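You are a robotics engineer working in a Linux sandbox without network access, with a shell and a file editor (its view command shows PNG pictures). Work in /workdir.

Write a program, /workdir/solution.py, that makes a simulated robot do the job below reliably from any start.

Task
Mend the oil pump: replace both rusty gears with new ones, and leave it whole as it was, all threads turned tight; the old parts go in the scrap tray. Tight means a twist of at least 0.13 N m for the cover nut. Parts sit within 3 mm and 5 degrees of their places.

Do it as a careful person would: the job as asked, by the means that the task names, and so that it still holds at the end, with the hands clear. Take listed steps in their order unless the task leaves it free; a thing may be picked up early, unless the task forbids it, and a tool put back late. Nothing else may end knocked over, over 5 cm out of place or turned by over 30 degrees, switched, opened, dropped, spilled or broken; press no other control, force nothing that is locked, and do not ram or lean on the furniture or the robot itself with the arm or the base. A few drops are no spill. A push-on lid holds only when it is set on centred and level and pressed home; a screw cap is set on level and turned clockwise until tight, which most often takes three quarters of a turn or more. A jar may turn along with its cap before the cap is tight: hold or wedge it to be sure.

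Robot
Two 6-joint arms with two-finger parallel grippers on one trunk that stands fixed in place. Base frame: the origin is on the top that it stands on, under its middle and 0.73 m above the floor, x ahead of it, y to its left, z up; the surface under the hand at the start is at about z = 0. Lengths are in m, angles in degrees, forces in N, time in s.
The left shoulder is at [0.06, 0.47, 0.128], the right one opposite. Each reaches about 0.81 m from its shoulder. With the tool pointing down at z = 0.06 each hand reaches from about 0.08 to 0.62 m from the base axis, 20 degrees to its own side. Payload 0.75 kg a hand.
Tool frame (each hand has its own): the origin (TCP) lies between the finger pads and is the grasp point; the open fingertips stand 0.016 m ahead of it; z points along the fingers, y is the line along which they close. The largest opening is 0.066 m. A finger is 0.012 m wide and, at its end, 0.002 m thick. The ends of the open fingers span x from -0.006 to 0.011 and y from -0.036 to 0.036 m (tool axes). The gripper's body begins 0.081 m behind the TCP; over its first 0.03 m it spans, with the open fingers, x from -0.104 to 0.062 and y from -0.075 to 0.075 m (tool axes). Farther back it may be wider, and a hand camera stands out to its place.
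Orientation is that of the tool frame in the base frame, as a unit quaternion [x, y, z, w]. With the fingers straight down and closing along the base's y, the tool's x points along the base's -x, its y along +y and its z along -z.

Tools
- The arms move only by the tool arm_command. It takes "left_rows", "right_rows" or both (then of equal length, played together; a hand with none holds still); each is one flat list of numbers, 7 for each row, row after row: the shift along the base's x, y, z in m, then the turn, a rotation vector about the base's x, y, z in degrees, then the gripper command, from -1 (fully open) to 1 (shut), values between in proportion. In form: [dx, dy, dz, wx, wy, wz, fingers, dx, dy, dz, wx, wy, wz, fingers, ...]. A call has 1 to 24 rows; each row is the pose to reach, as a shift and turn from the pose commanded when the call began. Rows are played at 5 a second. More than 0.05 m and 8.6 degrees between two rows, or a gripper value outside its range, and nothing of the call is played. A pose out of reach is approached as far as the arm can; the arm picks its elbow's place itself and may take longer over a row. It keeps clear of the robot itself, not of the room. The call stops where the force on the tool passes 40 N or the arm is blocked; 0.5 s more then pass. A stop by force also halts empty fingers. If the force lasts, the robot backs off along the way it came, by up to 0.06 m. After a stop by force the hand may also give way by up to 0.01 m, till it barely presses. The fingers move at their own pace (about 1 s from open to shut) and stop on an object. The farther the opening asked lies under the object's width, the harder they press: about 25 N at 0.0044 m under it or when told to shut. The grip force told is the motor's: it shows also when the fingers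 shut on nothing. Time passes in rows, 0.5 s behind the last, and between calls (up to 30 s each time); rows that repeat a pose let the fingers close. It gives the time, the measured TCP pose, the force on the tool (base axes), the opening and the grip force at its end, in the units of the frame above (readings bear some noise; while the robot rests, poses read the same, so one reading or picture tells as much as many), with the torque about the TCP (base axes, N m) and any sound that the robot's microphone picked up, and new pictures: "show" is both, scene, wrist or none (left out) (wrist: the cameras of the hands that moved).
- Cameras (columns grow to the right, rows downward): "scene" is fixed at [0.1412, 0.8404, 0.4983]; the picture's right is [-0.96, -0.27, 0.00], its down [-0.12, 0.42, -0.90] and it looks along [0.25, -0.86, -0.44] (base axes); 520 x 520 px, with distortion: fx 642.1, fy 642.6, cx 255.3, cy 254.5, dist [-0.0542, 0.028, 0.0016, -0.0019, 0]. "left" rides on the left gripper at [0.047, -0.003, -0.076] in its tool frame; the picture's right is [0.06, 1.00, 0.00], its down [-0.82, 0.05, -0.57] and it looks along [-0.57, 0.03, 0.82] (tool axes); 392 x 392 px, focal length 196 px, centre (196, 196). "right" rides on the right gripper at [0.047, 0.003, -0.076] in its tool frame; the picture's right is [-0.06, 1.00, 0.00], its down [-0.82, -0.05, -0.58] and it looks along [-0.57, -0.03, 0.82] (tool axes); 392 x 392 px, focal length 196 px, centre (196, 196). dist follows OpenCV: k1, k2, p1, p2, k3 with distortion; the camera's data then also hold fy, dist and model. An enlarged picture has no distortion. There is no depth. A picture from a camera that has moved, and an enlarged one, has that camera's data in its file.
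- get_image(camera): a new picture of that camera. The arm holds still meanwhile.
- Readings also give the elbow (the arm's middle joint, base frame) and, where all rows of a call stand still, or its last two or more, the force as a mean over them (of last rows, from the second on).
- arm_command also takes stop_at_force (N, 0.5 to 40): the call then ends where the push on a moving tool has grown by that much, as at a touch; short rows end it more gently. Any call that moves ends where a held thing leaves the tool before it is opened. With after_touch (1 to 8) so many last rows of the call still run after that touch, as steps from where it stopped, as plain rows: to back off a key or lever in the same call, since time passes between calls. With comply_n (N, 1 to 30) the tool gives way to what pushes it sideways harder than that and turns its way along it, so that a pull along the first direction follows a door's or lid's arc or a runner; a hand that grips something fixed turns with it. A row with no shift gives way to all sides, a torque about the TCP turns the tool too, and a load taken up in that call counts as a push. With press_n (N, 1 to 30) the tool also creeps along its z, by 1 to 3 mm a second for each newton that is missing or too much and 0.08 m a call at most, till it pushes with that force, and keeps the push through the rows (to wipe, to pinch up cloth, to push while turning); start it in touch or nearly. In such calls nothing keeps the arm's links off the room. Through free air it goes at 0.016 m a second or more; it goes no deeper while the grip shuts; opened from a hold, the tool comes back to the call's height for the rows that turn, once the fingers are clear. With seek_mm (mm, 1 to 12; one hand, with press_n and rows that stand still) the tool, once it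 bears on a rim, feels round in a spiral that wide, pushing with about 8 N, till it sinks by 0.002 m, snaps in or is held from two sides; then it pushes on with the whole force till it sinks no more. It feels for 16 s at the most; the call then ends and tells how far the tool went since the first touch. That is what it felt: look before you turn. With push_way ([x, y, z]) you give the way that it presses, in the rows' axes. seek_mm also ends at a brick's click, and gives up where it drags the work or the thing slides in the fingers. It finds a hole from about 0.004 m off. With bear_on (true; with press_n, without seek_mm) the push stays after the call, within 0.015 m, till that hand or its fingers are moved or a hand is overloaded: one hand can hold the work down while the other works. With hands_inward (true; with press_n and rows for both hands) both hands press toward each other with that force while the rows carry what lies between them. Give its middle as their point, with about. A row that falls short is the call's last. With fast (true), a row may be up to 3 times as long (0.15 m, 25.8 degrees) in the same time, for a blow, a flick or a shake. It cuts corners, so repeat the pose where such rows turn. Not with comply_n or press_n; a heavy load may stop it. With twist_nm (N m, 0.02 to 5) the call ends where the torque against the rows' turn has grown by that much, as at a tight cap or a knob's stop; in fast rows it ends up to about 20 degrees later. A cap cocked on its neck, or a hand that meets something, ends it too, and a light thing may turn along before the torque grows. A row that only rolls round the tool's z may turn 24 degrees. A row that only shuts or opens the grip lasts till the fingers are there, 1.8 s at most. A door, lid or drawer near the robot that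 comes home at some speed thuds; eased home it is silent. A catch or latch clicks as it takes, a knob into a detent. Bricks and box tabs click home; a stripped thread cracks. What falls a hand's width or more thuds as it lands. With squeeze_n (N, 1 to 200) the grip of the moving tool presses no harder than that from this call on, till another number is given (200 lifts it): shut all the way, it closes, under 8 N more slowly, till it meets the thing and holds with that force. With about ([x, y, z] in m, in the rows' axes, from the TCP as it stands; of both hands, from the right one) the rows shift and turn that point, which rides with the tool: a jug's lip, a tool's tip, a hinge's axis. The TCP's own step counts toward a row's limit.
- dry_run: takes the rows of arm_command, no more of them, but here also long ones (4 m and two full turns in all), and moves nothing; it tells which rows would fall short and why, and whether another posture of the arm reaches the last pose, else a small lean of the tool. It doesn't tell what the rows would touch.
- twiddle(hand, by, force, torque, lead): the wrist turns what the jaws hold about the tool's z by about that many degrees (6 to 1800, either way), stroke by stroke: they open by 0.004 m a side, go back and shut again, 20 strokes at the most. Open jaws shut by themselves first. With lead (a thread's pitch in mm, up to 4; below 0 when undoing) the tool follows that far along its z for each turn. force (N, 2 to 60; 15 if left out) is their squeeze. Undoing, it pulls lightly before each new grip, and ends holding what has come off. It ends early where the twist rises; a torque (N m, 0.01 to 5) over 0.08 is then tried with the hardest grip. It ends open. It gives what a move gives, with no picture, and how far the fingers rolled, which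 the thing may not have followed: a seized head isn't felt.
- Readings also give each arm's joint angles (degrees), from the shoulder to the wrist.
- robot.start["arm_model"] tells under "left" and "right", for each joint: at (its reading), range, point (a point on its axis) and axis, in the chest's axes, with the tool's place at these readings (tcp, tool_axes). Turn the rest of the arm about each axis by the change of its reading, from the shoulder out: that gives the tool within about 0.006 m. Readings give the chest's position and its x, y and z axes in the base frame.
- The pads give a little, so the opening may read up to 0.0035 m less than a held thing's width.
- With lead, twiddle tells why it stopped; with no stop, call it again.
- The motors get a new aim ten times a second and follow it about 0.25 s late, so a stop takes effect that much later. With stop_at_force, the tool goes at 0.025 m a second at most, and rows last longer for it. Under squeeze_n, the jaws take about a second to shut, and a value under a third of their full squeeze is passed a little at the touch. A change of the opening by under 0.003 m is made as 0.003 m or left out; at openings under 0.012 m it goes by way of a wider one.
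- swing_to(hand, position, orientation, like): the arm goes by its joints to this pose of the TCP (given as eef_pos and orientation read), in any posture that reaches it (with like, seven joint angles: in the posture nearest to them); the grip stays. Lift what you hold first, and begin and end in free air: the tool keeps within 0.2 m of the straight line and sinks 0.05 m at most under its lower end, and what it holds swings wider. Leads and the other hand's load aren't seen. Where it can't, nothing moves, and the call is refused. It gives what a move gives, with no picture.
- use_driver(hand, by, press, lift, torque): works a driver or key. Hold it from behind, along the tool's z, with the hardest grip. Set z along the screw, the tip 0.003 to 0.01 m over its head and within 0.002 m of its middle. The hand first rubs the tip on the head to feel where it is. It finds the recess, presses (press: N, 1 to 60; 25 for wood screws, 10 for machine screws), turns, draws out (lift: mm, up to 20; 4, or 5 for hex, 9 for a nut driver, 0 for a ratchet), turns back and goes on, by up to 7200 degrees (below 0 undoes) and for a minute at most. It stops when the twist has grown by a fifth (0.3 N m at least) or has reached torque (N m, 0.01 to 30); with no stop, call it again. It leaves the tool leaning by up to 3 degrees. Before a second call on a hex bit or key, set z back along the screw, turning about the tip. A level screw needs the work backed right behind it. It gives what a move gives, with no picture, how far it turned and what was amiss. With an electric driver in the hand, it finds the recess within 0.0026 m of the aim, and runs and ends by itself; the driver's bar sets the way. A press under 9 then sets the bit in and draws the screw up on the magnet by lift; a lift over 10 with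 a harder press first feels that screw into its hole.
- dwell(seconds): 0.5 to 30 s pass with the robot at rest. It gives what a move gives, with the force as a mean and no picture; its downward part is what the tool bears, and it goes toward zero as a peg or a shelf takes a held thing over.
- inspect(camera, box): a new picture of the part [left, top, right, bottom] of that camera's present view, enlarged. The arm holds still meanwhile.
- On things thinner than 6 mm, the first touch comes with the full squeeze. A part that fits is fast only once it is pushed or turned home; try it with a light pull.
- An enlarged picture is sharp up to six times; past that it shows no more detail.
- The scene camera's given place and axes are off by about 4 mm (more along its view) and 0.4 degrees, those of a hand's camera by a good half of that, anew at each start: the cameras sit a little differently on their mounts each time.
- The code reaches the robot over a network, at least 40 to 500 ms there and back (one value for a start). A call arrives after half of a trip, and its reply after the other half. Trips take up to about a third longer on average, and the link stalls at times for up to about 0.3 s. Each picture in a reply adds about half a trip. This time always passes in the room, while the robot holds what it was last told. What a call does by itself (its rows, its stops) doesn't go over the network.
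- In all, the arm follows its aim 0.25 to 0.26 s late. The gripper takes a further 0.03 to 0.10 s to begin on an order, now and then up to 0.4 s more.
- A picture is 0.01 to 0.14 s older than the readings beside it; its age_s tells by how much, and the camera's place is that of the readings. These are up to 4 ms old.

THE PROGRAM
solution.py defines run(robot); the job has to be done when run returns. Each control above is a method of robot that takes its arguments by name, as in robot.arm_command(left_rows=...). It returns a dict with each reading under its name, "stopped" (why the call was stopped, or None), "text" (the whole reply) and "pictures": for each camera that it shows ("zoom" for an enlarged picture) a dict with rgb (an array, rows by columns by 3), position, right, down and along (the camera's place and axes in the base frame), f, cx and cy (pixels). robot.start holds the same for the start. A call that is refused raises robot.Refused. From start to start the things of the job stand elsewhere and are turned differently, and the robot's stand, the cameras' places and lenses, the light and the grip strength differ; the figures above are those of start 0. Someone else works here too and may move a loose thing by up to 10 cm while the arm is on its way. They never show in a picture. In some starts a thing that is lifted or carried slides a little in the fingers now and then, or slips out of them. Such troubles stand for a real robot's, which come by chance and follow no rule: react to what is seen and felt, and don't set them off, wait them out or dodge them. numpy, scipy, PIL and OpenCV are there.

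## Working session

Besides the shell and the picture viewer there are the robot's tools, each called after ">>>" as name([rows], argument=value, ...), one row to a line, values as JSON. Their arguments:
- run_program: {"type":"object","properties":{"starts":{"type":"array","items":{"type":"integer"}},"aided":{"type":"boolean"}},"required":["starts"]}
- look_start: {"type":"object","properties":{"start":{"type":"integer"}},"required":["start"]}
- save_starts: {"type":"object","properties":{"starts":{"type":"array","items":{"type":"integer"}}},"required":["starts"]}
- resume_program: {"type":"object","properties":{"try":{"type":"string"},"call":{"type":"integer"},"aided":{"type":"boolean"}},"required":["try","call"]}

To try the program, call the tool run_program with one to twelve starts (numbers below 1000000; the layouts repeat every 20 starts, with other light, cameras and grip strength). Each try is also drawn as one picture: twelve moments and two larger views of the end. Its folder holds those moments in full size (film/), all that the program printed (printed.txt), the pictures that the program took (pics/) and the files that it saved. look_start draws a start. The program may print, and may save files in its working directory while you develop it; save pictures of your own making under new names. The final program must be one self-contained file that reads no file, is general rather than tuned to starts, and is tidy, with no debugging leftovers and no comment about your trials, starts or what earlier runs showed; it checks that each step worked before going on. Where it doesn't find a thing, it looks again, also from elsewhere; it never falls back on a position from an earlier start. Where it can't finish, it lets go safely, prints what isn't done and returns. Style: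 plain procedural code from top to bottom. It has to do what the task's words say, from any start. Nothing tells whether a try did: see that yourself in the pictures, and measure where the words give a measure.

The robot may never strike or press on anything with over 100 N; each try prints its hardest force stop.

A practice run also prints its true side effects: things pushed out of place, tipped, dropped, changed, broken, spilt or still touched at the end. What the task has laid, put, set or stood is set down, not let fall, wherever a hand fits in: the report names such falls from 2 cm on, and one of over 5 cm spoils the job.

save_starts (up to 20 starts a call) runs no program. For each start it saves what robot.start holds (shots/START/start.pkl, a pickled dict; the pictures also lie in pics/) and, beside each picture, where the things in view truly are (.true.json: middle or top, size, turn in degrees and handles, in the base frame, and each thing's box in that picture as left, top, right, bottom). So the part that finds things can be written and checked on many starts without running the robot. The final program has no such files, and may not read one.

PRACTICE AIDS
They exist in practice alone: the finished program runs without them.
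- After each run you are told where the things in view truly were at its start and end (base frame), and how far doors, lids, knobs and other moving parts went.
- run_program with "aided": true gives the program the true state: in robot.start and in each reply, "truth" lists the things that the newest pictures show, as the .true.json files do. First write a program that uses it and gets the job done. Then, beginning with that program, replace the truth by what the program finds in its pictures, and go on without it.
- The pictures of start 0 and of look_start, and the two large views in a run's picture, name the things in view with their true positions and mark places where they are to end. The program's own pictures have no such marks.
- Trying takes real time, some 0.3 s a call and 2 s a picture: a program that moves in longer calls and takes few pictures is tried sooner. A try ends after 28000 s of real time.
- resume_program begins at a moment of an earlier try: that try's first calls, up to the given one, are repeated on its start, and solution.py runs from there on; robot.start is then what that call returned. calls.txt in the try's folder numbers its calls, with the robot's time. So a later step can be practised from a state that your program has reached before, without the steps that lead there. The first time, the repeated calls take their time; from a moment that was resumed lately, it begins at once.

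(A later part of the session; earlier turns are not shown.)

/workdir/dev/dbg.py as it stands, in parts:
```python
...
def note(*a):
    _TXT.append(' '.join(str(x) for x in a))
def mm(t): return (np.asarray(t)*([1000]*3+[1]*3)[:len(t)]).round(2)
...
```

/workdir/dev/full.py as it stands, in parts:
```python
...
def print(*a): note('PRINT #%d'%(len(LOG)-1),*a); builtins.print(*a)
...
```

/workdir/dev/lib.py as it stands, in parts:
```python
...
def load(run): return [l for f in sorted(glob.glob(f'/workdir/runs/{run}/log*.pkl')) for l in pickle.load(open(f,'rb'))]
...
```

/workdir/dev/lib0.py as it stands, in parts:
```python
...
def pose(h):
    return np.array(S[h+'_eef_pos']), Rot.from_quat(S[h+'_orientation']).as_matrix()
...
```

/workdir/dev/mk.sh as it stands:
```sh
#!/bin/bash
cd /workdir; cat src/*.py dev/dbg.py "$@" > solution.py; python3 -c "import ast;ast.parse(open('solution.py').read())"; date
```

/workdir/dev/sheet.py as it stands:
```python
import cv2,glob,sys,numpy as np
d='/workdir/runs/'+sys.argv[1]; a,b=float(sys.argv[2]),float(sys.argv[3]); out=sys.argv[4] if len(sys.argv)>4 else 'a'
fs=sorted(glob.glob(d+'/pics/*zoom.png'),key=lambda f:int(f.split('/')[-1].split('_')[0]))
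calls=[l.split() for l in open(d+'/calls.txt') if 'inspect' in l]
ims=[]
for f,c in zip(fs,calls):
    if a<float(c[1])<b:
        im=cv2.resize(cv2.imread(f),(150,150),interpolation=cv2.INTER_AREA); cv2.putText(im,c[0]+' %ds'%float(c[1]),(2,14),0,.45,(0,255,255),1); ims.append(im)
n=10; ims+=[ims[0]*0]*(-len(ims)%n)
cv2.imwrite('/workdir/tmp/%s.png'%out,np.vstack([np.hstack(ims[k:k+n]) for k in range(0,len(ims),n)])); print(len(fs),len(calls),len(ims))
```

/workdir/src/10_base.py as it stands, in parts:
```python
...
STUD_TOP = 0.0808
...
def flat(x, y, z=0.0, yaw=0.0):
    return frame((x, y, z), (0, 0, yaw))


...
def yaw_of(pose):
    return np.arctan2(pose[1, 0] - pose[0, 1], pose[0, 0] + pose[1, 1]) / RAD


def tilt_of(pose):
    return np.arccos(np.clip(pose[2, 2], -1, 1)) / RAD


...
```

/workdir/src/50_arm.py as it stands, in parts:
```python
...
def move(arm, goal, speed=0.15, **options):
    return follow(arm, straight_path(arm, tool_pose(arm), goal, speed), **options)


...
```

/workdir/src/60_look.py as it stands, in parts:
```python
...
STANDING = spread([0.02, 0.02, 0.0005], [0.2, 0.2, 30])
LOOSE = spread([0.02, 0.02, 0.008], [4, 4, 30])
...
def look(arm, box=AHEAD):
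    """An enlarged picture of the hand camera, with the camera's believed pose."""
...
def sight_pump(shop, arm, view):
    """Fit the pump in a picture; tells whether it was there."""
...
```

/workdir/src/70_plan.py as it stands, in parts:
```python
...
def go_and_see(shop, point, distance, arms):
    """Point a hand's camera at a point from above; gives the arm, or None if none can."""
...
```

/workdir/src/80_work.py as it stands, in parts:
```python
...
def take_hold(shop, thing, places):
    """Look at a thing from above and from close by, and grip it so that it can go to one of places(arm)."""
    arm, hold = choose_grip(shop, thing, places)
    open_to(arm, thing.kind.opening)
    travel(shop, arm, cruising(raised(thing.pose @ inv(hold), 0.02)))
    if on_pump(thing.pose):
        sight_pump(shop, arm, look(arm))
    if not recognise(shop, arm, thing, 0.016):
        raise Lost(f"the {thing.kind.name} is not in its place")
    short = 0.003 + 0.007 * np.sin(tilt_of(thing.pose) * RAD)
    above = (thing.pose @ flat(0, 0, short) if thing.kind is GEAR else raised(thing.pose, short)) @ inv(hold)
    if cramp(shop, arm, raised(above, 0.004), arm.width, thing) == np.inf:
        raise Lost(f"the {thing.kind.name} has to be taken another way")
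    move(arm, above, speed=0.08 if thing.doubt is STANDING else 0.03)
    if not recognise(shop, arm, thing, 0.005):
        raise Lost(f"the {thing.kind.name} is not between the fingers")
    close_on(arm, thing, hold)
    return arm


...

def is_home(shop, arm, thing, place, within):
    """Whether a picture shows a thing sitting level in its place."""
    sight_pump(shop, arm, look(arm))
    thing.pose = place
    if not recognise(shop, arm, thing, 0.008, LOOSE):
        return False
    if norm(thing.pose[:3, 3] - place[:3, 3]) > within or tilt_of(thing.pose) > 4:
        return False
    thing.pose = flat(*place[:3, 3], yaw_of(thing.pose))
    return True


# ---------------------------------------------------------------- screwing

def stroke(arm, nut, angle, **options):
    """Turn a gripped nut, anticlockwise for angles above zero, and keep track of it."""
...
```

View /workdir/tmp/a.png

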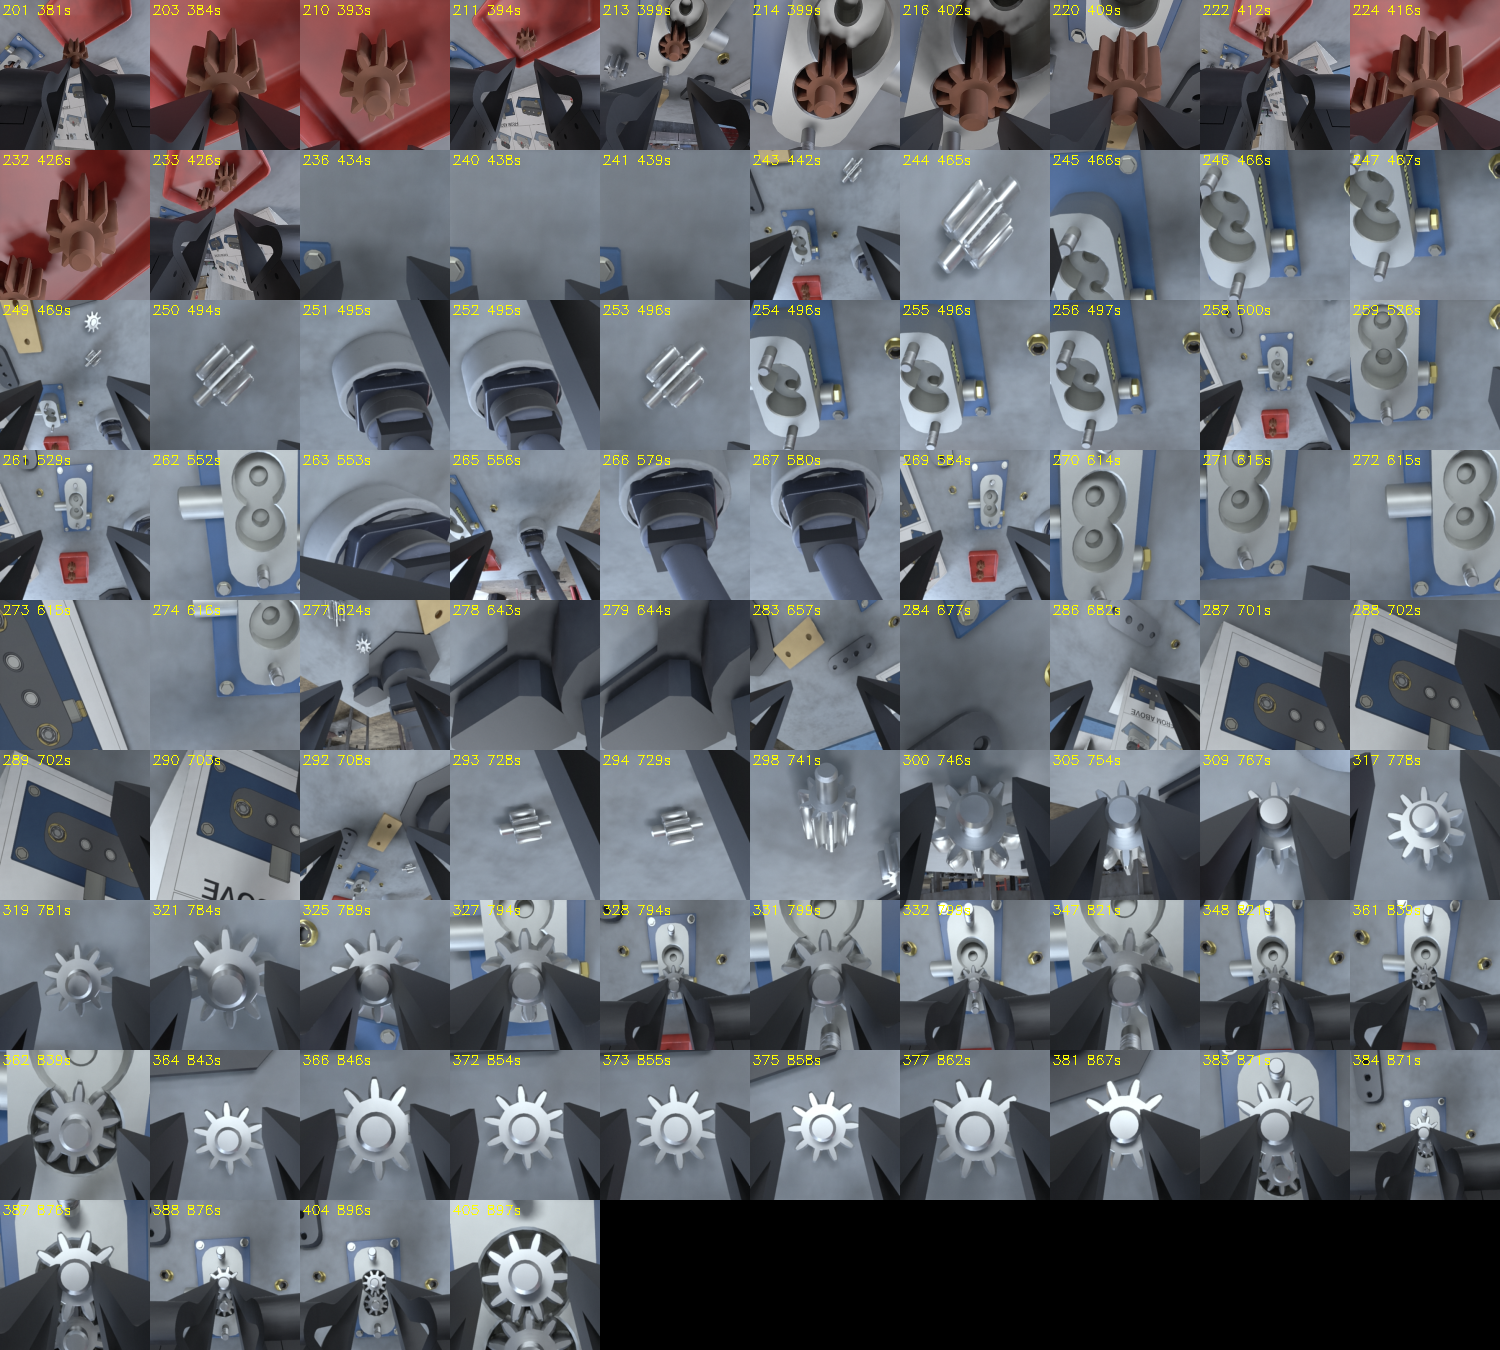

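```bash
cd /workdir && python3 - <<'P'
import cv2,glob,json,numpy as np
d='runs/021_start126'
fs=sorted(glob.glob(d+'/pics/*zoom.png'),key=lambda f:int(f.split('/')[-1].split('_')[0]))
calls=[l.split() for l in open(d+'/calls.txt') if 'inspect' in l]
ims=[]
for f,c in zip(fs,calls):
    if c[0] in ('201','213','222','233','236','243'):
        j=json.load(open(f[:-3]+'json')); print(c[0],j['position'],j['along'])
        im=cv2.resize(cv2.imread(f),(392,392)); cv2.putText(im,c[0],(4,20),0,.7,(0,255,255),2); ims.append(im)
fl=sorted(glob.glob(d+'/film/*.png')); print([f[-12:] for f in fl])
ts=[int(f.split('_')[-1][:-5]) for f in fl]; k=int(np.searchsorted(ts,430))
for f in fl[k-1:k+1]:
    im=cv2.resize(cv2.imread(f)[:,120:520],(392,392)); cv2.putText(im,f[-9:-4],(4,20),0,.7,(0,255,255),2); ims.append(im)
cv2.imwrite('tmp/a.png',np.vstack([np.hstack(ims[k:k+4]) for k in range(0,8,4)]))
P
sed -n 230,240p runs/021_start126/calls.txt; grep -n -A8 "===== .* fit_gear" runs/022_start126/notes.txt | cut -c1-200 | head -12; grep -B6 "===== .* fit_gear" runs/022_start126/notes.txt | cut -c1-200 | head -7; grep -E "first_of|TRUE" runs/022_start126/notes.txt
```

```text
201 [0.2176, 0.1752, 0.2359] [0.5238, -0.5541, -0.647]
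213 [0.1879, -0.042, 0.155] [0.1535, -0.8957, -0.4174]
222 [0.238, 0.256, 0.2225] [0.3972, -0.8029, -0.4445]
233 [0.2416, 0.2529, 0.1523] [0.4303, -0.7878, -0.4407]
236 [0.1111, -0.2571, 0.1801] [0.0505, 0.546, -0.8362]
243 [0.1056, -0.2579, 0.297] [0.1048, 0.5408, -0.8346]
['lm/00_0s.png', 'm/01_51s.png', 'm/02_93s.png', '/03_155s.png', '/04_224s.png', '/05_347s.png', '/06_495s.png', '/07_781s.png', '/08_913s.png', '09_1125s.png', '10_1318s.png', '11_1569s.png']
230 424.1 s arm_command
231 426.1 s arm_command
232 426.4 s inspect
233 426.8 s inspect
234 431.0 s arm_command
235 434.6 s arm_command
236 434.9 s inspect
237 436.0 s arm_command
238 436.9 s arm_command
239 438.7 s arm_command
240 438.9 s inspect
167:===== 235 fit_gear gear
168-#235 t429 choose_grip right slant 25 
169-#236 t433 fly l (-554.6 -4.6 275.2) h68 lean0 q[8, -26, 107, 0, 100, -27] miss [ 0.2 -1.4  2.8  0.  -0.4  0. ] calls 1 
170-#239 t442 fly r (238.0 -136.9 107.1) h-173 lean25 q[94, -18, 137, 3, 88, 6] miss [ 0.8 -0.7  2.1  0.   0.1  0.1] calls 3 
171-#240 t442 recognise gear True 0.57 (241.7 -137.1 0.2 y8.0 t0.2) ERR [-2.1 -3.8  0.2] y0 tilt 0 
172-#242 t445 recognise gear True 0.49 (241.2 -136.9 0.2 y8.1 t0.1) ERR [-2.7 -3.6  0.2] y0 tilt 0 
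173-#243 t447 settle True calls 1 miss [ 0.6 -0.4 -0.   0.   0.2 -0.2] 
174-#244 t448 take_hold r (233.7 -137.5 58.7) h-172 lean25 q[95, -11, 141, 2, 76, 5] w11.2 F[0.0, -0.6, 0.0] M[0.02, 0.05, -0.03] 
175-#246 t450 measure_hold True 0.52 change [-0.1 -0.2 -0.3 -0.   0.2 -0.2] (241.4 -135.6 96.0 y8.1 t0.4) ERR [-1.3 -3.   2. ] y0 tilt 1 
--
188:===== 268 fit_gear gear
189-#268 t478 choose_grip right slant 0 
#225 t418 fly l (-303.7 29.2 85.3) h51 lean26 q[55, -8, 133, -7, 30, 9] miss [ 1.2  0.1  0.6  0.3 -0.2 -0. ] calls 1 
#226 t418 measure_hold True 0.67 change [ 0.  -0.   0.   0.1  0.   0. ] (-300.6 33.0 23.6 y45.1 t0.2) ERR [0.6 2.7 2.6] y-1 tilt 1 
#230 t425 lower above 1.5 calls 3 miss [-2.3 -2.7 -1.5  0.4 -0.4 -0.1] w11.2 F[0.6, -0.4, 4.5] M[-0.14, -0.12, -0.03] 
#234 t429 recognise gear True 0.65 (-299.0 35.0 4.2 y48.4 t0.0) ERR [1.3 3.5 0.2] y-1 tilt 0 
#235 t429 recognise scrap tray True 0.74 (-268.6 21.6 -0.1 y-0.2 t0.1) ERR [ 1.8  2.  -0.6] y-0 tilt 0 
#235 t429 attempt DONE cpu 2.7
===== 235 fit_gear gear
TRUE [('bright gear', [244.0, -133.0, 27.0]), ('bright gear', [108.0, -77.0, 27.0]), ('scrap tray', [-270.0, 19.0, 18.0])]
#40 t72 first_of scrap tray(-274.3 17.5 0.0 y-0.4 t0.0) 
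#40 t72 first_of gear(245.8 -136.8 0.0 y6.9 t0.0) 
#40 t72 first_of gear(108.1 -77.1 0.0 y23.7 t0.0) 
```

View /workdir/tmp/a.png

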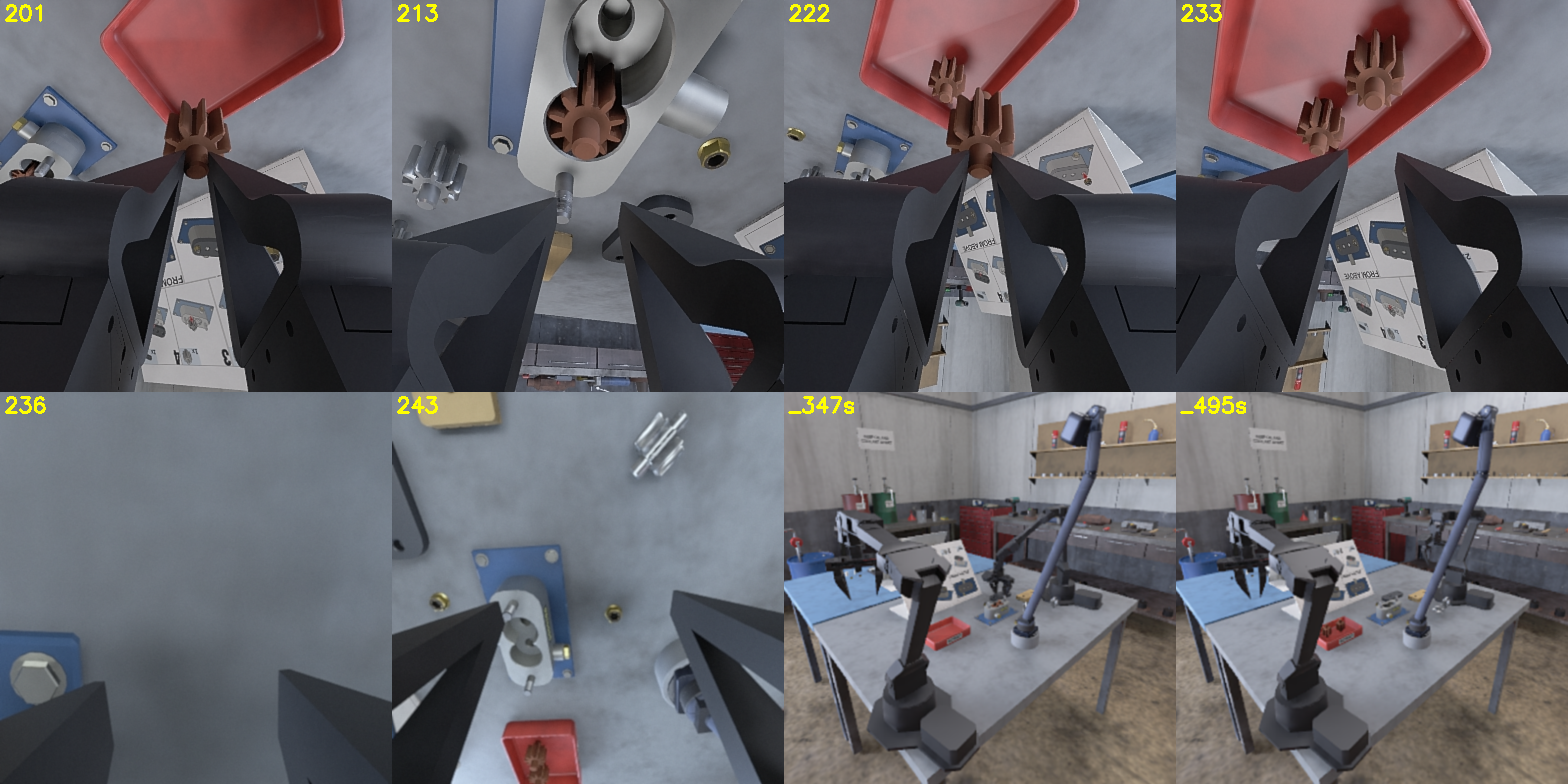

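```bash
cd /workdir && python3 - <<'P'
p='src/80_work.py'; s=open(p).read()
def sub(a,b):
    global s
    assert a in s, a
    s=s.replace(a,b)
sub("move(arm, above, speed=0.08 if thing.doubt is STANDING else 0.03)","move(arm, above, speed=0.03)")
a=s.index("def is_home("); b=s.index("# ---------------------------------------------------------------- screwing")
s=s[:a]+'''def is_home(shop, arm, thing, place, within):
    """Whether a thing is seen to sit level in its place, from where the hand is or else from higher up."""
    for distance in (0, 0.06):
        thing.pose = place
        if distance:
            go_and_see(shop, (*place[:2, 3], STUD_TOP), distance, [arm])
        sight_pump(shop, arm, look(arm))
        if (recognise(shop, arm, thing, 0.008, LOOSE)
                and norm(thing.pose[:3, 3] - place[:3, 3]) < within and tilt_of(thing.pose) < 4):
            thing.pose = flat(*place[:3, 3], yaw_of(thing.pose))
            return True
    return False


'''+s[b:]
open(p,'w').write(s)
P
cat > dev/second.py <<'P'
import sys as _sys
_rec2=recognise
def recognise(shop,arm,thing,*a):
    r=_rec2(shop,arm,thing,*a); f=_sys._getframe(1)
    if f.f_code.co_name=='is_home':
        note('HOME',f.f_locals['distance'],thing.kind.name,r,_FOUND[0],mm(thing.pose[:3,3]-f.f_locals['place'][:3,3]).round(1),'tilt %.1f'%tilt_of(thing.pose))
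        if not f.f_locals['distance']: return False
    return r
P
dev/final.sh; dev/mk.sh dev/full.py dev/second.py
```

```text
unused ['run']
long []
1686 lines
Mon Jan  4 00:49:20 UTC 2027
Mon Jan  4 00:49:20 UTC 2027
```

>>> run_program(starts=[126,132,134,135,136,137,138,139,148,151], aided=true)

```text
start 126: the program ran to its end; ended at 923 s after 528 calls; force stops 0; side effects: none; picture: runs/023_start126/film.png
truly, at the start (base frame, m): bright gear middle [0.035, -0.332, 0.027], turned 18.0 degrees; bright gear middle [0.11, -0.205, 0.027], turned 106.0 degrees; pump cover middle [0.201, -0.109, 0.059], turned -98.0 degrees; cover nut middle [0.208, -0.06, 0.072], turned -98.0 degrees; cover nut middle [0.195, -0.157, 0.072], turned -98.0 degrees; w scrap top [0.257, 0.156, 0.004], turned -98.0 degrees; gear board middle [0.188, -0.359, 0.01], turned -98.0 degrees; scrap tray middle [0.257, 0.156, 0.018], turned -98.0 degrees
truly, at the end (base frame, m): bright gear middle [0.199, -0.124, 0.039], turned 27.0 degrees; bright gear middle [0.204, -0.094, 0.039], turned 83.0 degrees; pump cover middle [0.201, -0.109, 0.059], turned -98.0 degrees; cover nut middle [0.208, -0.06, 0.072], turned -106.0 degrees; cover nut middle [0.195, -0.157, 0.072], turned -106.0 degrees; rusty gear middle [0.264, 0.126, 0.031], turned -97.0 degrees; rusty gear middle [0.273, 0.185, 0.031], turned -52.0 degrees; w scrap top [0.258, 0.156, 0.004], turned -98.0 degrees; gear board middle [0.188, -0.359, 0.01], turned -98.0 degrees; scrap tray middle [0.258, 0.156, 0.018], turned -98.0 degrees
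The pump is mended.
t 923.0 calls 529

start 132: the program ran to its end; ended at 921 s after 406 calls; force stops 0; side effects: none; picture: runs/023_start132/film.png
truly, at the start (base frame, m): bright gear middle [0.392, -0.255, 0.027], turned 33.0 degrees; bright gear middle [0.137, -0.231, 0.027], turned 40.0 degrees; pump cover middle [0.208, -0.001, 0.059], turned -75.0 degrees; cover nut middle [0.196, 0.047, 0.072], turned -75.0 degrees; cover nut middle [0.221, -0.048, 0.072], turned -75.0 degrees; w scrap top [0.159, 0.266, 0.004], turned -75.0 degrees; leaflet middle [0.488, 0.022, 0.133], turned -69.0 degrees; gear board middle [0.291, -0.237, 0.01], turned -75.0 degrees; scrap tray middle [0.159, 0.266, 0.018], turned -75.0 degrees
truly, at the end (base frame, m): bright gear middle [0.392, -0.255, 0.027], turned 33.0 degrees; bright gear middle [0.203, 0.013, 0.058], turned 33.0 degrees; pump cover middle [0.088, -0.143, 0.007], turned -165.0 degrees; cover nut middle [0.285, 0.083, 0.006], turned -15.0 degrees; cover nut middle [0.143, -0.056, 0.006], turned 164.0 degrees; rusty gear middle [0.18, 0.24, 0.031], turned -76.0 degrees; rusty gear middle [0.164, 0.303, 0.031], turned -76.0 degrees; w scrap top [0.159, 0.266, 0.004], turned -75.0 degrees; leaflet middle [0.488, 0.022, 0.133], turned -69.0 degrees; gear board middle [0.291, -0.237, 0.01], turned -75.0 degrees; scrap tray middle [0.159, 0.266, 0.018], turned -75.0 degrees
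Trying again: the nut is not between the fingers.
Trying again: the new gear is not seated.
Trying again: the gear slipped out of the fingers.
Stopped: no hand can get at the gear. Not done: fit a new gear; fit a new gear; put the cover back; tighten a cover nut; tighten a cover nut.
t 921.0 calls 407

start 134: the program ran to its end; ended at 1034 s after 626 calls; force stops 1, the hardest at 52 N; side effects: none; picture: runs/023_start134/film.png
truly, at the start (base frame, m): bright gear middle [0.135, -0.278, 0.027], turned -115.0 degrees; bright gear middle [0.144, -0.13, 0.027], turned 23.0 degrees; pump cover middle [0.226, 0.024, 0.059], turned -93.0 degrees; cover nut middle [0.228, 0.073, 0.072], turned -93.0 degrees; cover nut middle [0.224, -0.025, 0.072], turned -93.0 degrees; w scrap top [0.258, 0.293, 0.004], turned -93.0 degrees; leaflet middle [0.464, -0.089, 0.133], turned -102.0 degrees; gear board middle [0.235, -0.226, 0.01], turned -93.0 degrees; scrap tray middle [0.258, 0.293, 0.018], turned -93.0 degrees
truly, at the end (base frame, m): bright gear middle [0.227, 0.04, 0.039], turned 15.0 degrees; pump cover middle [0.226, 0.024, 0.059], turned -92.0 degrees; cover nut middle [0.228, 0.073, 0.072], turned -99.0 degrees; cover nut middle [0.224, -0.025, 0.072], turned -99.0 degrees; rusty gear middle [0.256, 0.267, 0.031], turned -92.0 degrees; rusty gear middle [0.26, 0.329, 0.031], turned -12.0 degrees; w scrap top [0.258, 0.293, 0.004], turned -93.0 degrees; scrap tray middle [0.258, 0.293, 0.018], turned -93.0 degrees; gear board middle [0.235, -0.226, 0.01], turned -93.0 degrees; leaflet middle [0.464, -0.089, 0.133], turned -102.0 degrees
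Trying again: the gear slipped out of the fingers.
Trying again: the cover is not between the fingers.
Trying again: the cover slipped out of the fingers.
The pump is mended.
t 1033.4 calls 627

start 135: the program ran to its end; ended at 1088 s after 586 calls; force stops 0; side effects: none; picture: runs/023_start135/film.png
truly, at the start (base frame, m): bright gear middle [0.184, -0.249, 0.027], turned 123.0 degrees; bright gear middle [0.239, -0.342, 0.027], turned 0.0 degrees; pump cover middle [0.255, 0.03, 0.059], turned -84.0 degrees; cover nut middle [0.249, 0.079, 0.072], turned -84.0 degrees; cover nut middle [0.26, -0.018, 0.072], turned -84.0 degrees; rusty gear middle [0.253, 0.046, 0.039], turned -84.0 degrees; rusty gear middle [0.257, 0.015, 0.039], turned -66.0 degrees; w scrap top [0.244, 0.301, 0.004], turned -84.0 degrees; gear board middle [0.303, -0.216, 0.01], turned -84.0 degrees; leaflet middle [0.529, 0.011, 0.133], turned -79.0 degrees; scrap tray middle [0.244, 0.301, 0.018], turned -84.0 degrees
truly, at the end (base frame, m): bright gear middle [0.253, 0.046, 0.039], turned 133.0 degrees; pump cover middle [0.255, 0.03, 0.059], turned -84.0 degrees; cover nut middle [0.249, 0.079, 0.072], turned 178.0 degrees; cover nut middle [0.26, -0.018, 0.072], turned -89.0 degrees; rusty gear middle [0.259, 0.276, 0.031], turned -83.0 degrees; rusty gear middle [0.251, 0.335, 0.031], turned -39.0 degrees; w scrap top [0.244, 0.301, 0.004], turned -84.0 degrees; scrap tray middle [0.244, 0.301, 0.018], turned -84.0 degrees; gear board middle [0.303, -0.216, 0.01], turned -84.0 degrees
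The pump is mended.
t 1088.0 calls 587

start 136: the program ran to its end; ended at 938 s after 565 calls; force stops 0; side effects: none; picture: runs/023_start136/film.png
truly, at the start (base frame, m): bright gear middle [0.062, -0.069, 0.027], turned -45.0 degrees; bright gear middle [0.289, -0.025, 0.027], turned 129.0 degrees; pump cover middle [0.177, -0.01, 0.059], turned -79.0 degrees; cover nut middle [0.168, 0.038, 0.072], turned -79.0 degrees; cover nut middle [0.187, -0.058, 0.072], turned -79.0 degrees; leaflet middle [0.458, 0.043, 0.133], turned -74.0 degrees; gear board middle [0.246, -0.252, 0.01], turned -79.0 degrees; scrap tray middle [0.144, 0.258, 0.018], turned -79.0 degrees
truly, at the end (base frame, m): bright gear middle [0.174, 0.005, 0.039], turned 103.0 degrees; pump cover middle [0.177, -0.01, 0.059], turned -79.0 degrees; cover nut middle [0.168, 0.038, 0.072], turned 169.0 degrees; cover nut middle [0.187, -0.058, 0.072], turned -82.0 degrees; rusty gear middle [0.162, 0.236, 0.031], turned -81.0 degrees; rusty gear middle [0.151, 0.296, 0.031], turned -170.0 degrees; gear board middle [0.246, -0.252, 0.01], turned -79.0 degrees; scrap tray middle [0.144, 0.258, 0.018], turned -79.0 degrees
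The pump is mended.
t 937.8 calls 566

start 137: the program ran to its end; ended at 1119 s after 578 calls; force stops 0; side effects: none; picture: runs/023_start137/film.png
truly, at the start (base frame, m): bright gear middle [0.336, -0.172, 0.027], turned -34.0 degrees; bright gear middle [0.17, -0.204, 0.027], turned -33.0 degrees; pump cover middle [0.249, -0.043, 0.059], turned -76.0 degrees; cover nut middle [0.237, 0.004, 0.072], turned -76.0 degrees; cover nut middle [0.261, -0.091, 0.072], turned -76.0 degrees; w scrap top [0.203, 0.223, 0.004], turned -76.0 degrees; leaflet middle [0.474, -0.001, 0.133], turned -80.0 degrees; gear board middle [0.33, -0.281, 0.01], turned -76.0 degrees; scrap tray middle [0.203, 0.223, 0.018], turned -76.0 degrees
truly, at the end (base frame, m): bright gear middle [0.253, -0.058, 0.039], turned -95.0 degrees; pump cover middle [0.25, -0.043, 0.059], turned -76.0 degrees; cover nut middle [0.237, 0.004, 0.072], turned 40.0 degrees; cover nut middle [0.261, -0.091, 0.072], turned -81.0 degrees; rusty gear middle [0.223, 0.2, 0.031], turned -76.0 degrees; rusty gear middle [0.207, 0.258, 0.031], turned -77.0 degrees; w scrap top [0.203, 0.223, 0.004], turned -76.0 degrees; gear board middle [0.33, -0.281, 0.01], turned -76.0 degrees; scrap tray middle [0.203, 0.223, 0.018], turned -76.0 degrees
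The pump is mended.
t 1119.0 calls 579

start 138: the program ran to its end; ended at 923 s after 588 calls; force stops 0; side effects: none; picture: runs/023_start138/film.png
truly, at the start (base frame, m): bright gear middle [0.214, -0.111, 0.027], turned 148.0 degrees; bright gear middle [0.257, -0.263, 0.027], turned 72.0 degrees; pump cover middle [0.319, -0.035, 0.059], turned -85.0 degrees; cover nut middle [0.315, 0.013, 0.072], turned -85.0 degrees; cover nut middle [0.324, -0.084, 0.072], turned -85.0 degrees; rusty gear middle [0.318, -0.02, 0.039], turned -85.0 degrees; rusty gear middle [0.321, -0.051, 0.039], turned -67.0 degrees; w scrap top [0.315, 0.235, 0.004], turned -85.0 degrees; gear board middle [0.361, -0.283, 0.01], turned -85.0 degrees; scrap tray middle [0.315, 0.235, 0.018], turned -85.0 degrees; leaflet middle [0.601, -0.048, 0.133], turned -98.0 degrees
truly, at the end (base frame, m): bright gear middle [0.318, -0.02, 0.039], turned 132.0 degrees; pump cover middle [0.32, -0.035, 0.059], turned -85.0 degrees; cover nut middle [0.315, 0.013, 0.072], turned -106.0 degrees; cover nut middle [0.324, -0.084, 0.072], turned -180.0 degrees; rusty gear middle [0.326, 0.211, 0.031], turned -84.0 degrees; rusty gear middle [0.322, 0.268, 0.031], turned -40.0 degrees; w scrap top [0.315, 0.235, 0.004], turned -85.0 degrees; gear board middle [0.361, -0.283, 0.01], turned -85.0 degrees; scrap tray middle [0.315, 0.235, 0.018], turned -85.0 degrees
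The pump is mended.
t 923.1 calls 589

start 139: the program ran to its end; ended at 940 s after 565 calls; force stops 0; side effects: none; picture: runs/023_start139/film.png
truly, at the start (base frame, m): bright gear middle [0.353, -0.092, 0.027], turned -23.0 degrees; bright gear middle [0.334, -0.004, 0.027], turned -97.0 degrees; pump cover middle [0.217, 0.029, 0.059], turned -81.0 degrees; cover nut middle [0.209, 0.077, 0.072], turned -81.0 degrees; cover nut middle [0.225, -0.02, 0.072], turned -81.0 degrees; rusty gear middle [0.214, 0.044, 0.039], turned -81.0 degrees; rusty gear middle [0.219, 0.014, 0.039], turned -63.0 degrees; w scrap top [0.192, 0.298, 0.004], turned -81.0 degrees; leaflet middle [0.479, 0.154, 0.133], turned -89.0 degrees; scrap tray middle [0.192, 0.298, 0.018], turned -81.0 degrees; gear board middle [0.278, -0.215, 0.01], turned -81.0 degrees
truly, at the end (base frame, m): bright gear middle [0.219, 0.013, 0.039], turned 43.0 degrees; bright gear middle [0.214, 0.044, 0.039], turned -80.0 degrees; pump cover middle [0.217, 0.029, 0.059], turned -81.0 degrees; cover nut middle [0.209, 0.077, 0.072], turned -174.0 degrees; cover nut middle [0.225, -0.02, 0.072], turned -85.0 degrees; rusty gear middle [0.208, 0.275, 0.031], turned -82.0 degrees; rusty gear middle [0.198, 0.334, 0.031], turned 54.0 degrees; w scrap top [0.192, 0.298, 0.004], turned -80.0 degrees; scrap tray middle [0.192, 0.298, 0.018], turned -80.0 degrees; gear board middle [0.278, -0.215, 0.01], turned -81.0 degrees; leaflet middle [0.479, 0.154, 0.133], turned -89.0 degrees
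The pump is mended.
t 939.5 calls 566

start 148: the program ran to its end; ended at 1031 s after 624 calls; force stops 0; side effects: none; picture: runs/023_start148/film.png
truly, at the start (base frame, m): bright gear middle [0.23, -0.162, 0.027], turned 143.0 degrees; bright gear middle [0.034, -0.145, 0.027], turned 112.0 degrees; pump cover middle [0.162, -0.04, 0.059], turned -79.0 degrees; cover nut middle [0.153, 0.008, 0.072], turned -79.0 degrees; cover nut middle [0.172, -0.088, 0.072], turned -79.0 degrees; rusty gear middle [0.159, -0.025, 0.039], turned -79.0 degrees; rusty gear middle [0.165, -0.055, 0.039], turned -61.0 degrees; w scrap top [0.129, 0.229, 0.004], turned -79.0 degrees; leaflet middle [0.413, -0.042, 0.133], turned -92.0 degrees; gear board middle [0.231, -0.281, 0.01], turned -79.0 degrees; scrap tray middle [0.129, 0.229, 0.018], turned -79.0 degrees
truly, at the end (base frame, m): bright gear middle [0.159, -0.025, 0.039], turned 137.0 degrees; bright gear middle [0.166, -0.055, 0.039], turned -132.0 degrees; pump cover middle [0.163, -0.04, 0.059], turned -79.0 degrees; cover nut middle [0.153, 0.008, 0.072], turned -102.0 degrees; cover nut middle [0.172, -0.088, 0.072], turned -86.0 degrees; rusty gear middle [0.136, 0.263, 0.031], turned -81.0 degrees; w scrap top [0.129, 0.229, 0.004], turned -79.0 degrees; gear board middle [0.231, -0.281, 0.01], turned -79.0 degrees; scrap tray middle [0.129, 0.229, 0.018], turned -79.0 degrees
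Trying again: the gear is not in its place.
The pump is mended.
t 1030.9 calls 625

start 151: the program ran to its end; ended at 1122 s after 606 calls; force stops 0; side effects: none; picture: runs/023_start151/film.png
truly, at the start (base frame, m): bright gear middle [0.221, -0.242, 0.027], turned -145.0 degrees; bright gear middle [0.337, -0.302, 0.027], turned 148.0 degrees; pump cover middle [0.159, -0.027, 0.059], turned -99.0 degrees; cover nut middle [0.166, 0.022, 0.072], turned -99.0 degrees; cover nut middle [0.151, -0.075, 0.072], turned -99.0 degrees; rusty gear middle [0.161, -0.012, 0.039], turned -99.0 degrees; rusty gear middle [0.156, -0.042, 0.039], turned -81.0 degrees; w scrap top [0.219, 0.237, 0.004], turned -99.0 degrees; leaflet middle [0.436, 0.0, 0.133], turned -112.0 degrees; scrap tray middle [0.219, 0.237, 0.018], turned -99.0 degrees; gear board middle [0.141, -0.277, 0.01], turned -99.0 degrees
truly, at the end (base frame, m): bright gear middle [0.161, -0.011, 0.039], turned -162.0 degrees; bright gear middle [0.156, -0.042, 0.039], turned -127.0 degrees; pump cover middle [0.159, -0.026, 0.059], turned -99.0 degrees; cover nut middle [0.166, 0.022, 0.072], turned -105.0 degrees; cover nut middle [0.151, -0.075, 0.072], turned -167.0 degrees; rusty gear middle [0.227, 0.211, 0.031], turned -98.0 degrees; rusty gear middle [0.219, 0.277, 0.031], turned -53.0 degrees; w scrap top [0.219, 0.237, 0.004], turned -99.0 degrees; scrap tray middle [0.219, 0.237, 0.018], turned -99.0 degrees; gear board middle [0.141, -0.277, 0.01], turned -99.0 degrees
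Trying again: the gear slipped out of the fingers.
The pump is mended.
t 1121.9 calls 607
```

```bash
cd /workdir && dev/final.sh && grep -h HOME runs/023_*/notes.txt | cut -c6- | paste - - | tr -s ' ' | sort -k2,2 -s
```

```text
unused ['run']
long []
1686 lines
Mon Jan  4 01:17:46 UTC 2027
0 cover True 0.58 [ 0.1 -0. 0.1] tilt 0.4	0.06 cover True 0.61 [-0. -0. 0.] tilt 0.4
0 cover True 0.7 [ 0.2 0.1 -0. ] tilt 0.7	0.06 cover True 0.69 [ 0.2 0.1 -0.1] tilt 0.8
0 cover True 0.62 [ 0.1 0.1 -0. ] tilt 0.7	0.06 cover True 0.63 [ 0.2 0.1 -0.1] tilt 0.6
0 cover True 0.64 [-0.1 0.1 -0. ] tilt 0.7	0.06 cover True 0.65 [-0.1 0.1 -0. ] tilt 0.8
0 cover True 0.6 [0. 0.2 0. ] tilt 0.9	0.06 cover True 0.6 [-0.1 0.2 0. ] tilt 0.9
0 cover True 0.61 [-0. 0.2 0.1] tilt 0.9	0.06 cover True 0.61 [-0.2 0.2 0.1] tilt 0.8
0 cover True 0.6 [-0. 0. 0.1] tilt 0.2	0.06 cover True 0.62 [-0.1 -0. 0.2] tilt 0.3
0 cover True 0.66 [-0.1 0.1 0.1] tilt 0.8	0.06 cover True 0.67 [-0.1 0.1 -0. ] tilt 0.7
0 cover True 0.63 [-0. -0. 0.1] tilt 0.4	0.06 cover True 0.64 [-0.1 -0.1 0.1] tilt 0.7
0 gear True 0.58 [-0.1 0.4 -0.1] tilt 0.2	0.06 gear True 0.6 [-0.1 0.3 -0.4] tilt 0.2
0 gear True 0.63 [-0.1 0.1 -0.5] tilt 0.1	0.06 gear True 0.7 [-0.3 0.2 -0.1] tilt 0.1
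0 gear True 0.43 [-0.5 -0. -0.8] tilt 0.2	0.06 gear True 0.47 [-3.5 2.5 -2.2] tilt 3.6
0 gear True 0.63 [-0.5 -0. 0. ] tilt 0.4	0.06 gear True 0.71 [-0.4 -0.2 -0. ] tilt 0.2
0 gear True 0.62 [-0.5 -0. -0.2] tilt 0.2	0.06 gear True 0.62 [-0.4 -0.1 -0.3] tilt 0.2
0 gear True 0.69 [-0.5 0.5 -0.5] tilt 0.2	0.06 gear True 0.71 [-0.3 0.3 -0.2] tilt 0.1
0 gear True 0.67 [-0.2 -0.1 -0.2] tilt 0.1	0.06 gear True 0.67 [-0.1 0. -0.7] tilt 0.1
0 gear True 0.68 [-0.5 -0.2 -0.8] tilt 0.0	0.06 gear True 0.69 [-0.4 -0.1 -1.1] tilt 0.1
0 gear True 0.67 [ 0.1 -0.4 -0.9] tilt 0.2	0.06 gear True 0.72 [-0.1 -0.3 -0.6] tilt 0.2
0 gear True 0.6 [-0. 0.2 -0.4] tilt 0.2	0.06 gear True 0.6 [-0. 0.1 -0.3] tilt 0.2
0 gear True 0.73 [ 0. 0. -0.7] tilt 0.0	0.06 gear True 0.69 [ 0. -0. -0.2] tilt 0.1
0 gear True 0.61 [-0.5 0.2 -0.2] tilt 0.2	0.06 gear True 0.57 [-0.5 0.2 -0.4] tilt 0.2
0 gear True 0.61 [-0.4 0.2 -0.3] tilt 0.1	0.06 gear True 0.56 [-0.4 0.4 0.1] tilt 0.3
0 gear True 0.63 [-0.2 -0. -0.7] tilt 0.3	0.06 gear True 0.71 [-0.4 -0.1 -0.9] tilt 0.2
0 gear True 0.6 [ 0.3 -0.2 0.8] tilt 0.1	0.06 gear True 0.72 [-0.5 -0.2 -0.4] tilt 0.1
0 gear True 0.37 [-0.4 0.1 -0.6] tilt 0.1	0.06 gear True 0.65 [-0.7 0.3 -0.7] tilt 0.3
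0 gear True 0.69 [-0.3 0.2 -0.6] tilt 0.1	0.06 gear True 0.66 [-0.3 0.2 -0.6] tilt 0.1
0 gear True 0.66 [-0.6 0.4 -0.5] tilt 0.1	0.06 gear True 0.72 [-0.6 0.3 -0.9] tilt 0.1
0 gear True 0.72 [-0.3 0.2 -0.5] tilt 0.1	0.06 gear True 0.74 [-0.3 0.2 -0.6] tilt 0.2
0 nut True 0.63 [-0.1 -0.1 0.5] tilt 0.3	0.06 nut True 0.58 [-0. -0. 0.4] tilt 0.2
0 nut True 0.58 [-0.7 0.2 -0.2] tilt 0.7	0.06 nut True 0.59 [-0.6 0.1 0.3] tilt 0.3
0 nut True 0.64 [-0.1 -0.2 0.3] tilt 0.3	0.06 nut True 0.64 [ 0.2 -0.3 0.5] tilt 0.4
0 nut True 0.68 [-0.4 -0.1 -0. ] tilt 0.7	0.06 nut True 0.66 [-0.3 -0.2 0.4] tilt 0.8
0 nut True 0.66 [-0.1 -0.2 0.2] tilt 0.4	0.06 nut True 0.66 [ 0.1 -0.4 0.5] tilt 0.6
0 nut True 0.61 [-0.4 -0.2 -0.6] tilt 0.1	0.06 nut True 0.58 [-0.2 -0.2 -0.5] tilt 0.5
0 nut True 0.68 [ 0.7 0. -0.1] tilt 0.5	0.06 nut True 0.65 [ 0.5 -0.1 0.2] tilt 0.9
0 nut True 0.67 [0.4 0.3 0.4] tilt 0.1	0.06 nut True 0.51 [ 1. -0.6 -1.5] tilt 2.7
0 nut True 0.63 [ 0.4 -0.2 0.4] tilt 0.1	0.06 nut True 0.63 [ 0.3 -0.4 0.3] tilt 0.6
0 nut True 0.63 [-0.3 -0.4 -0.3] tilt 0.5	0.06 nut True 0.67 [-0.2 -0.6 0.1] tilt 0.6
0 nut True 0.54 [ 0.4 -0.2 -0.9] tilt 0.5	0.06 nut True 0.59 [ 0.5 -0.5 0.4] tilt 0.4
0 nut True 0.65 [-0.2 -0.3 0.3] tilt 0.5	0.06 nut True 0.6 [ 0. -0.3 -0.2] tilt 0.3
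0 nut True 0.56 [ 0.4 0.2 -1.1] tilt 1.0	0.06 nut True 0.6 [ 0.2 -0. 0.7] tilt 0.1
0 nut True 0.69 [-0.3 0.1 0. ] tilt 0.7	0.06 nut True 0.67 [-0.2 0.2 0.1] tilt 0.2
0 nut True 0.66 [ 0.5 -0.1 -0. ] tilt 0.5	0.06 nut True 0.66 [ 0.4 -0.2 0.2] tilt 0.7
0 nut True 0.69 [-0. -0.2 0.1] tilt 0.6	0.06 nut True 0.68 [-0. -0.2 0.1] tilt 0.4
0 nut True 0.61 [ 0.6 -0.1 -0. ] tilt 0.0	0.06 nut True 0.63 [0.7 0.1 0.2] tilt 0.5
0 nut True 0.66 [-0.2 0.1 0.1] tilt 0.6	0.06 nut True 0.65 [ 0.1 0.1 -0. ] tilt 0.3
```

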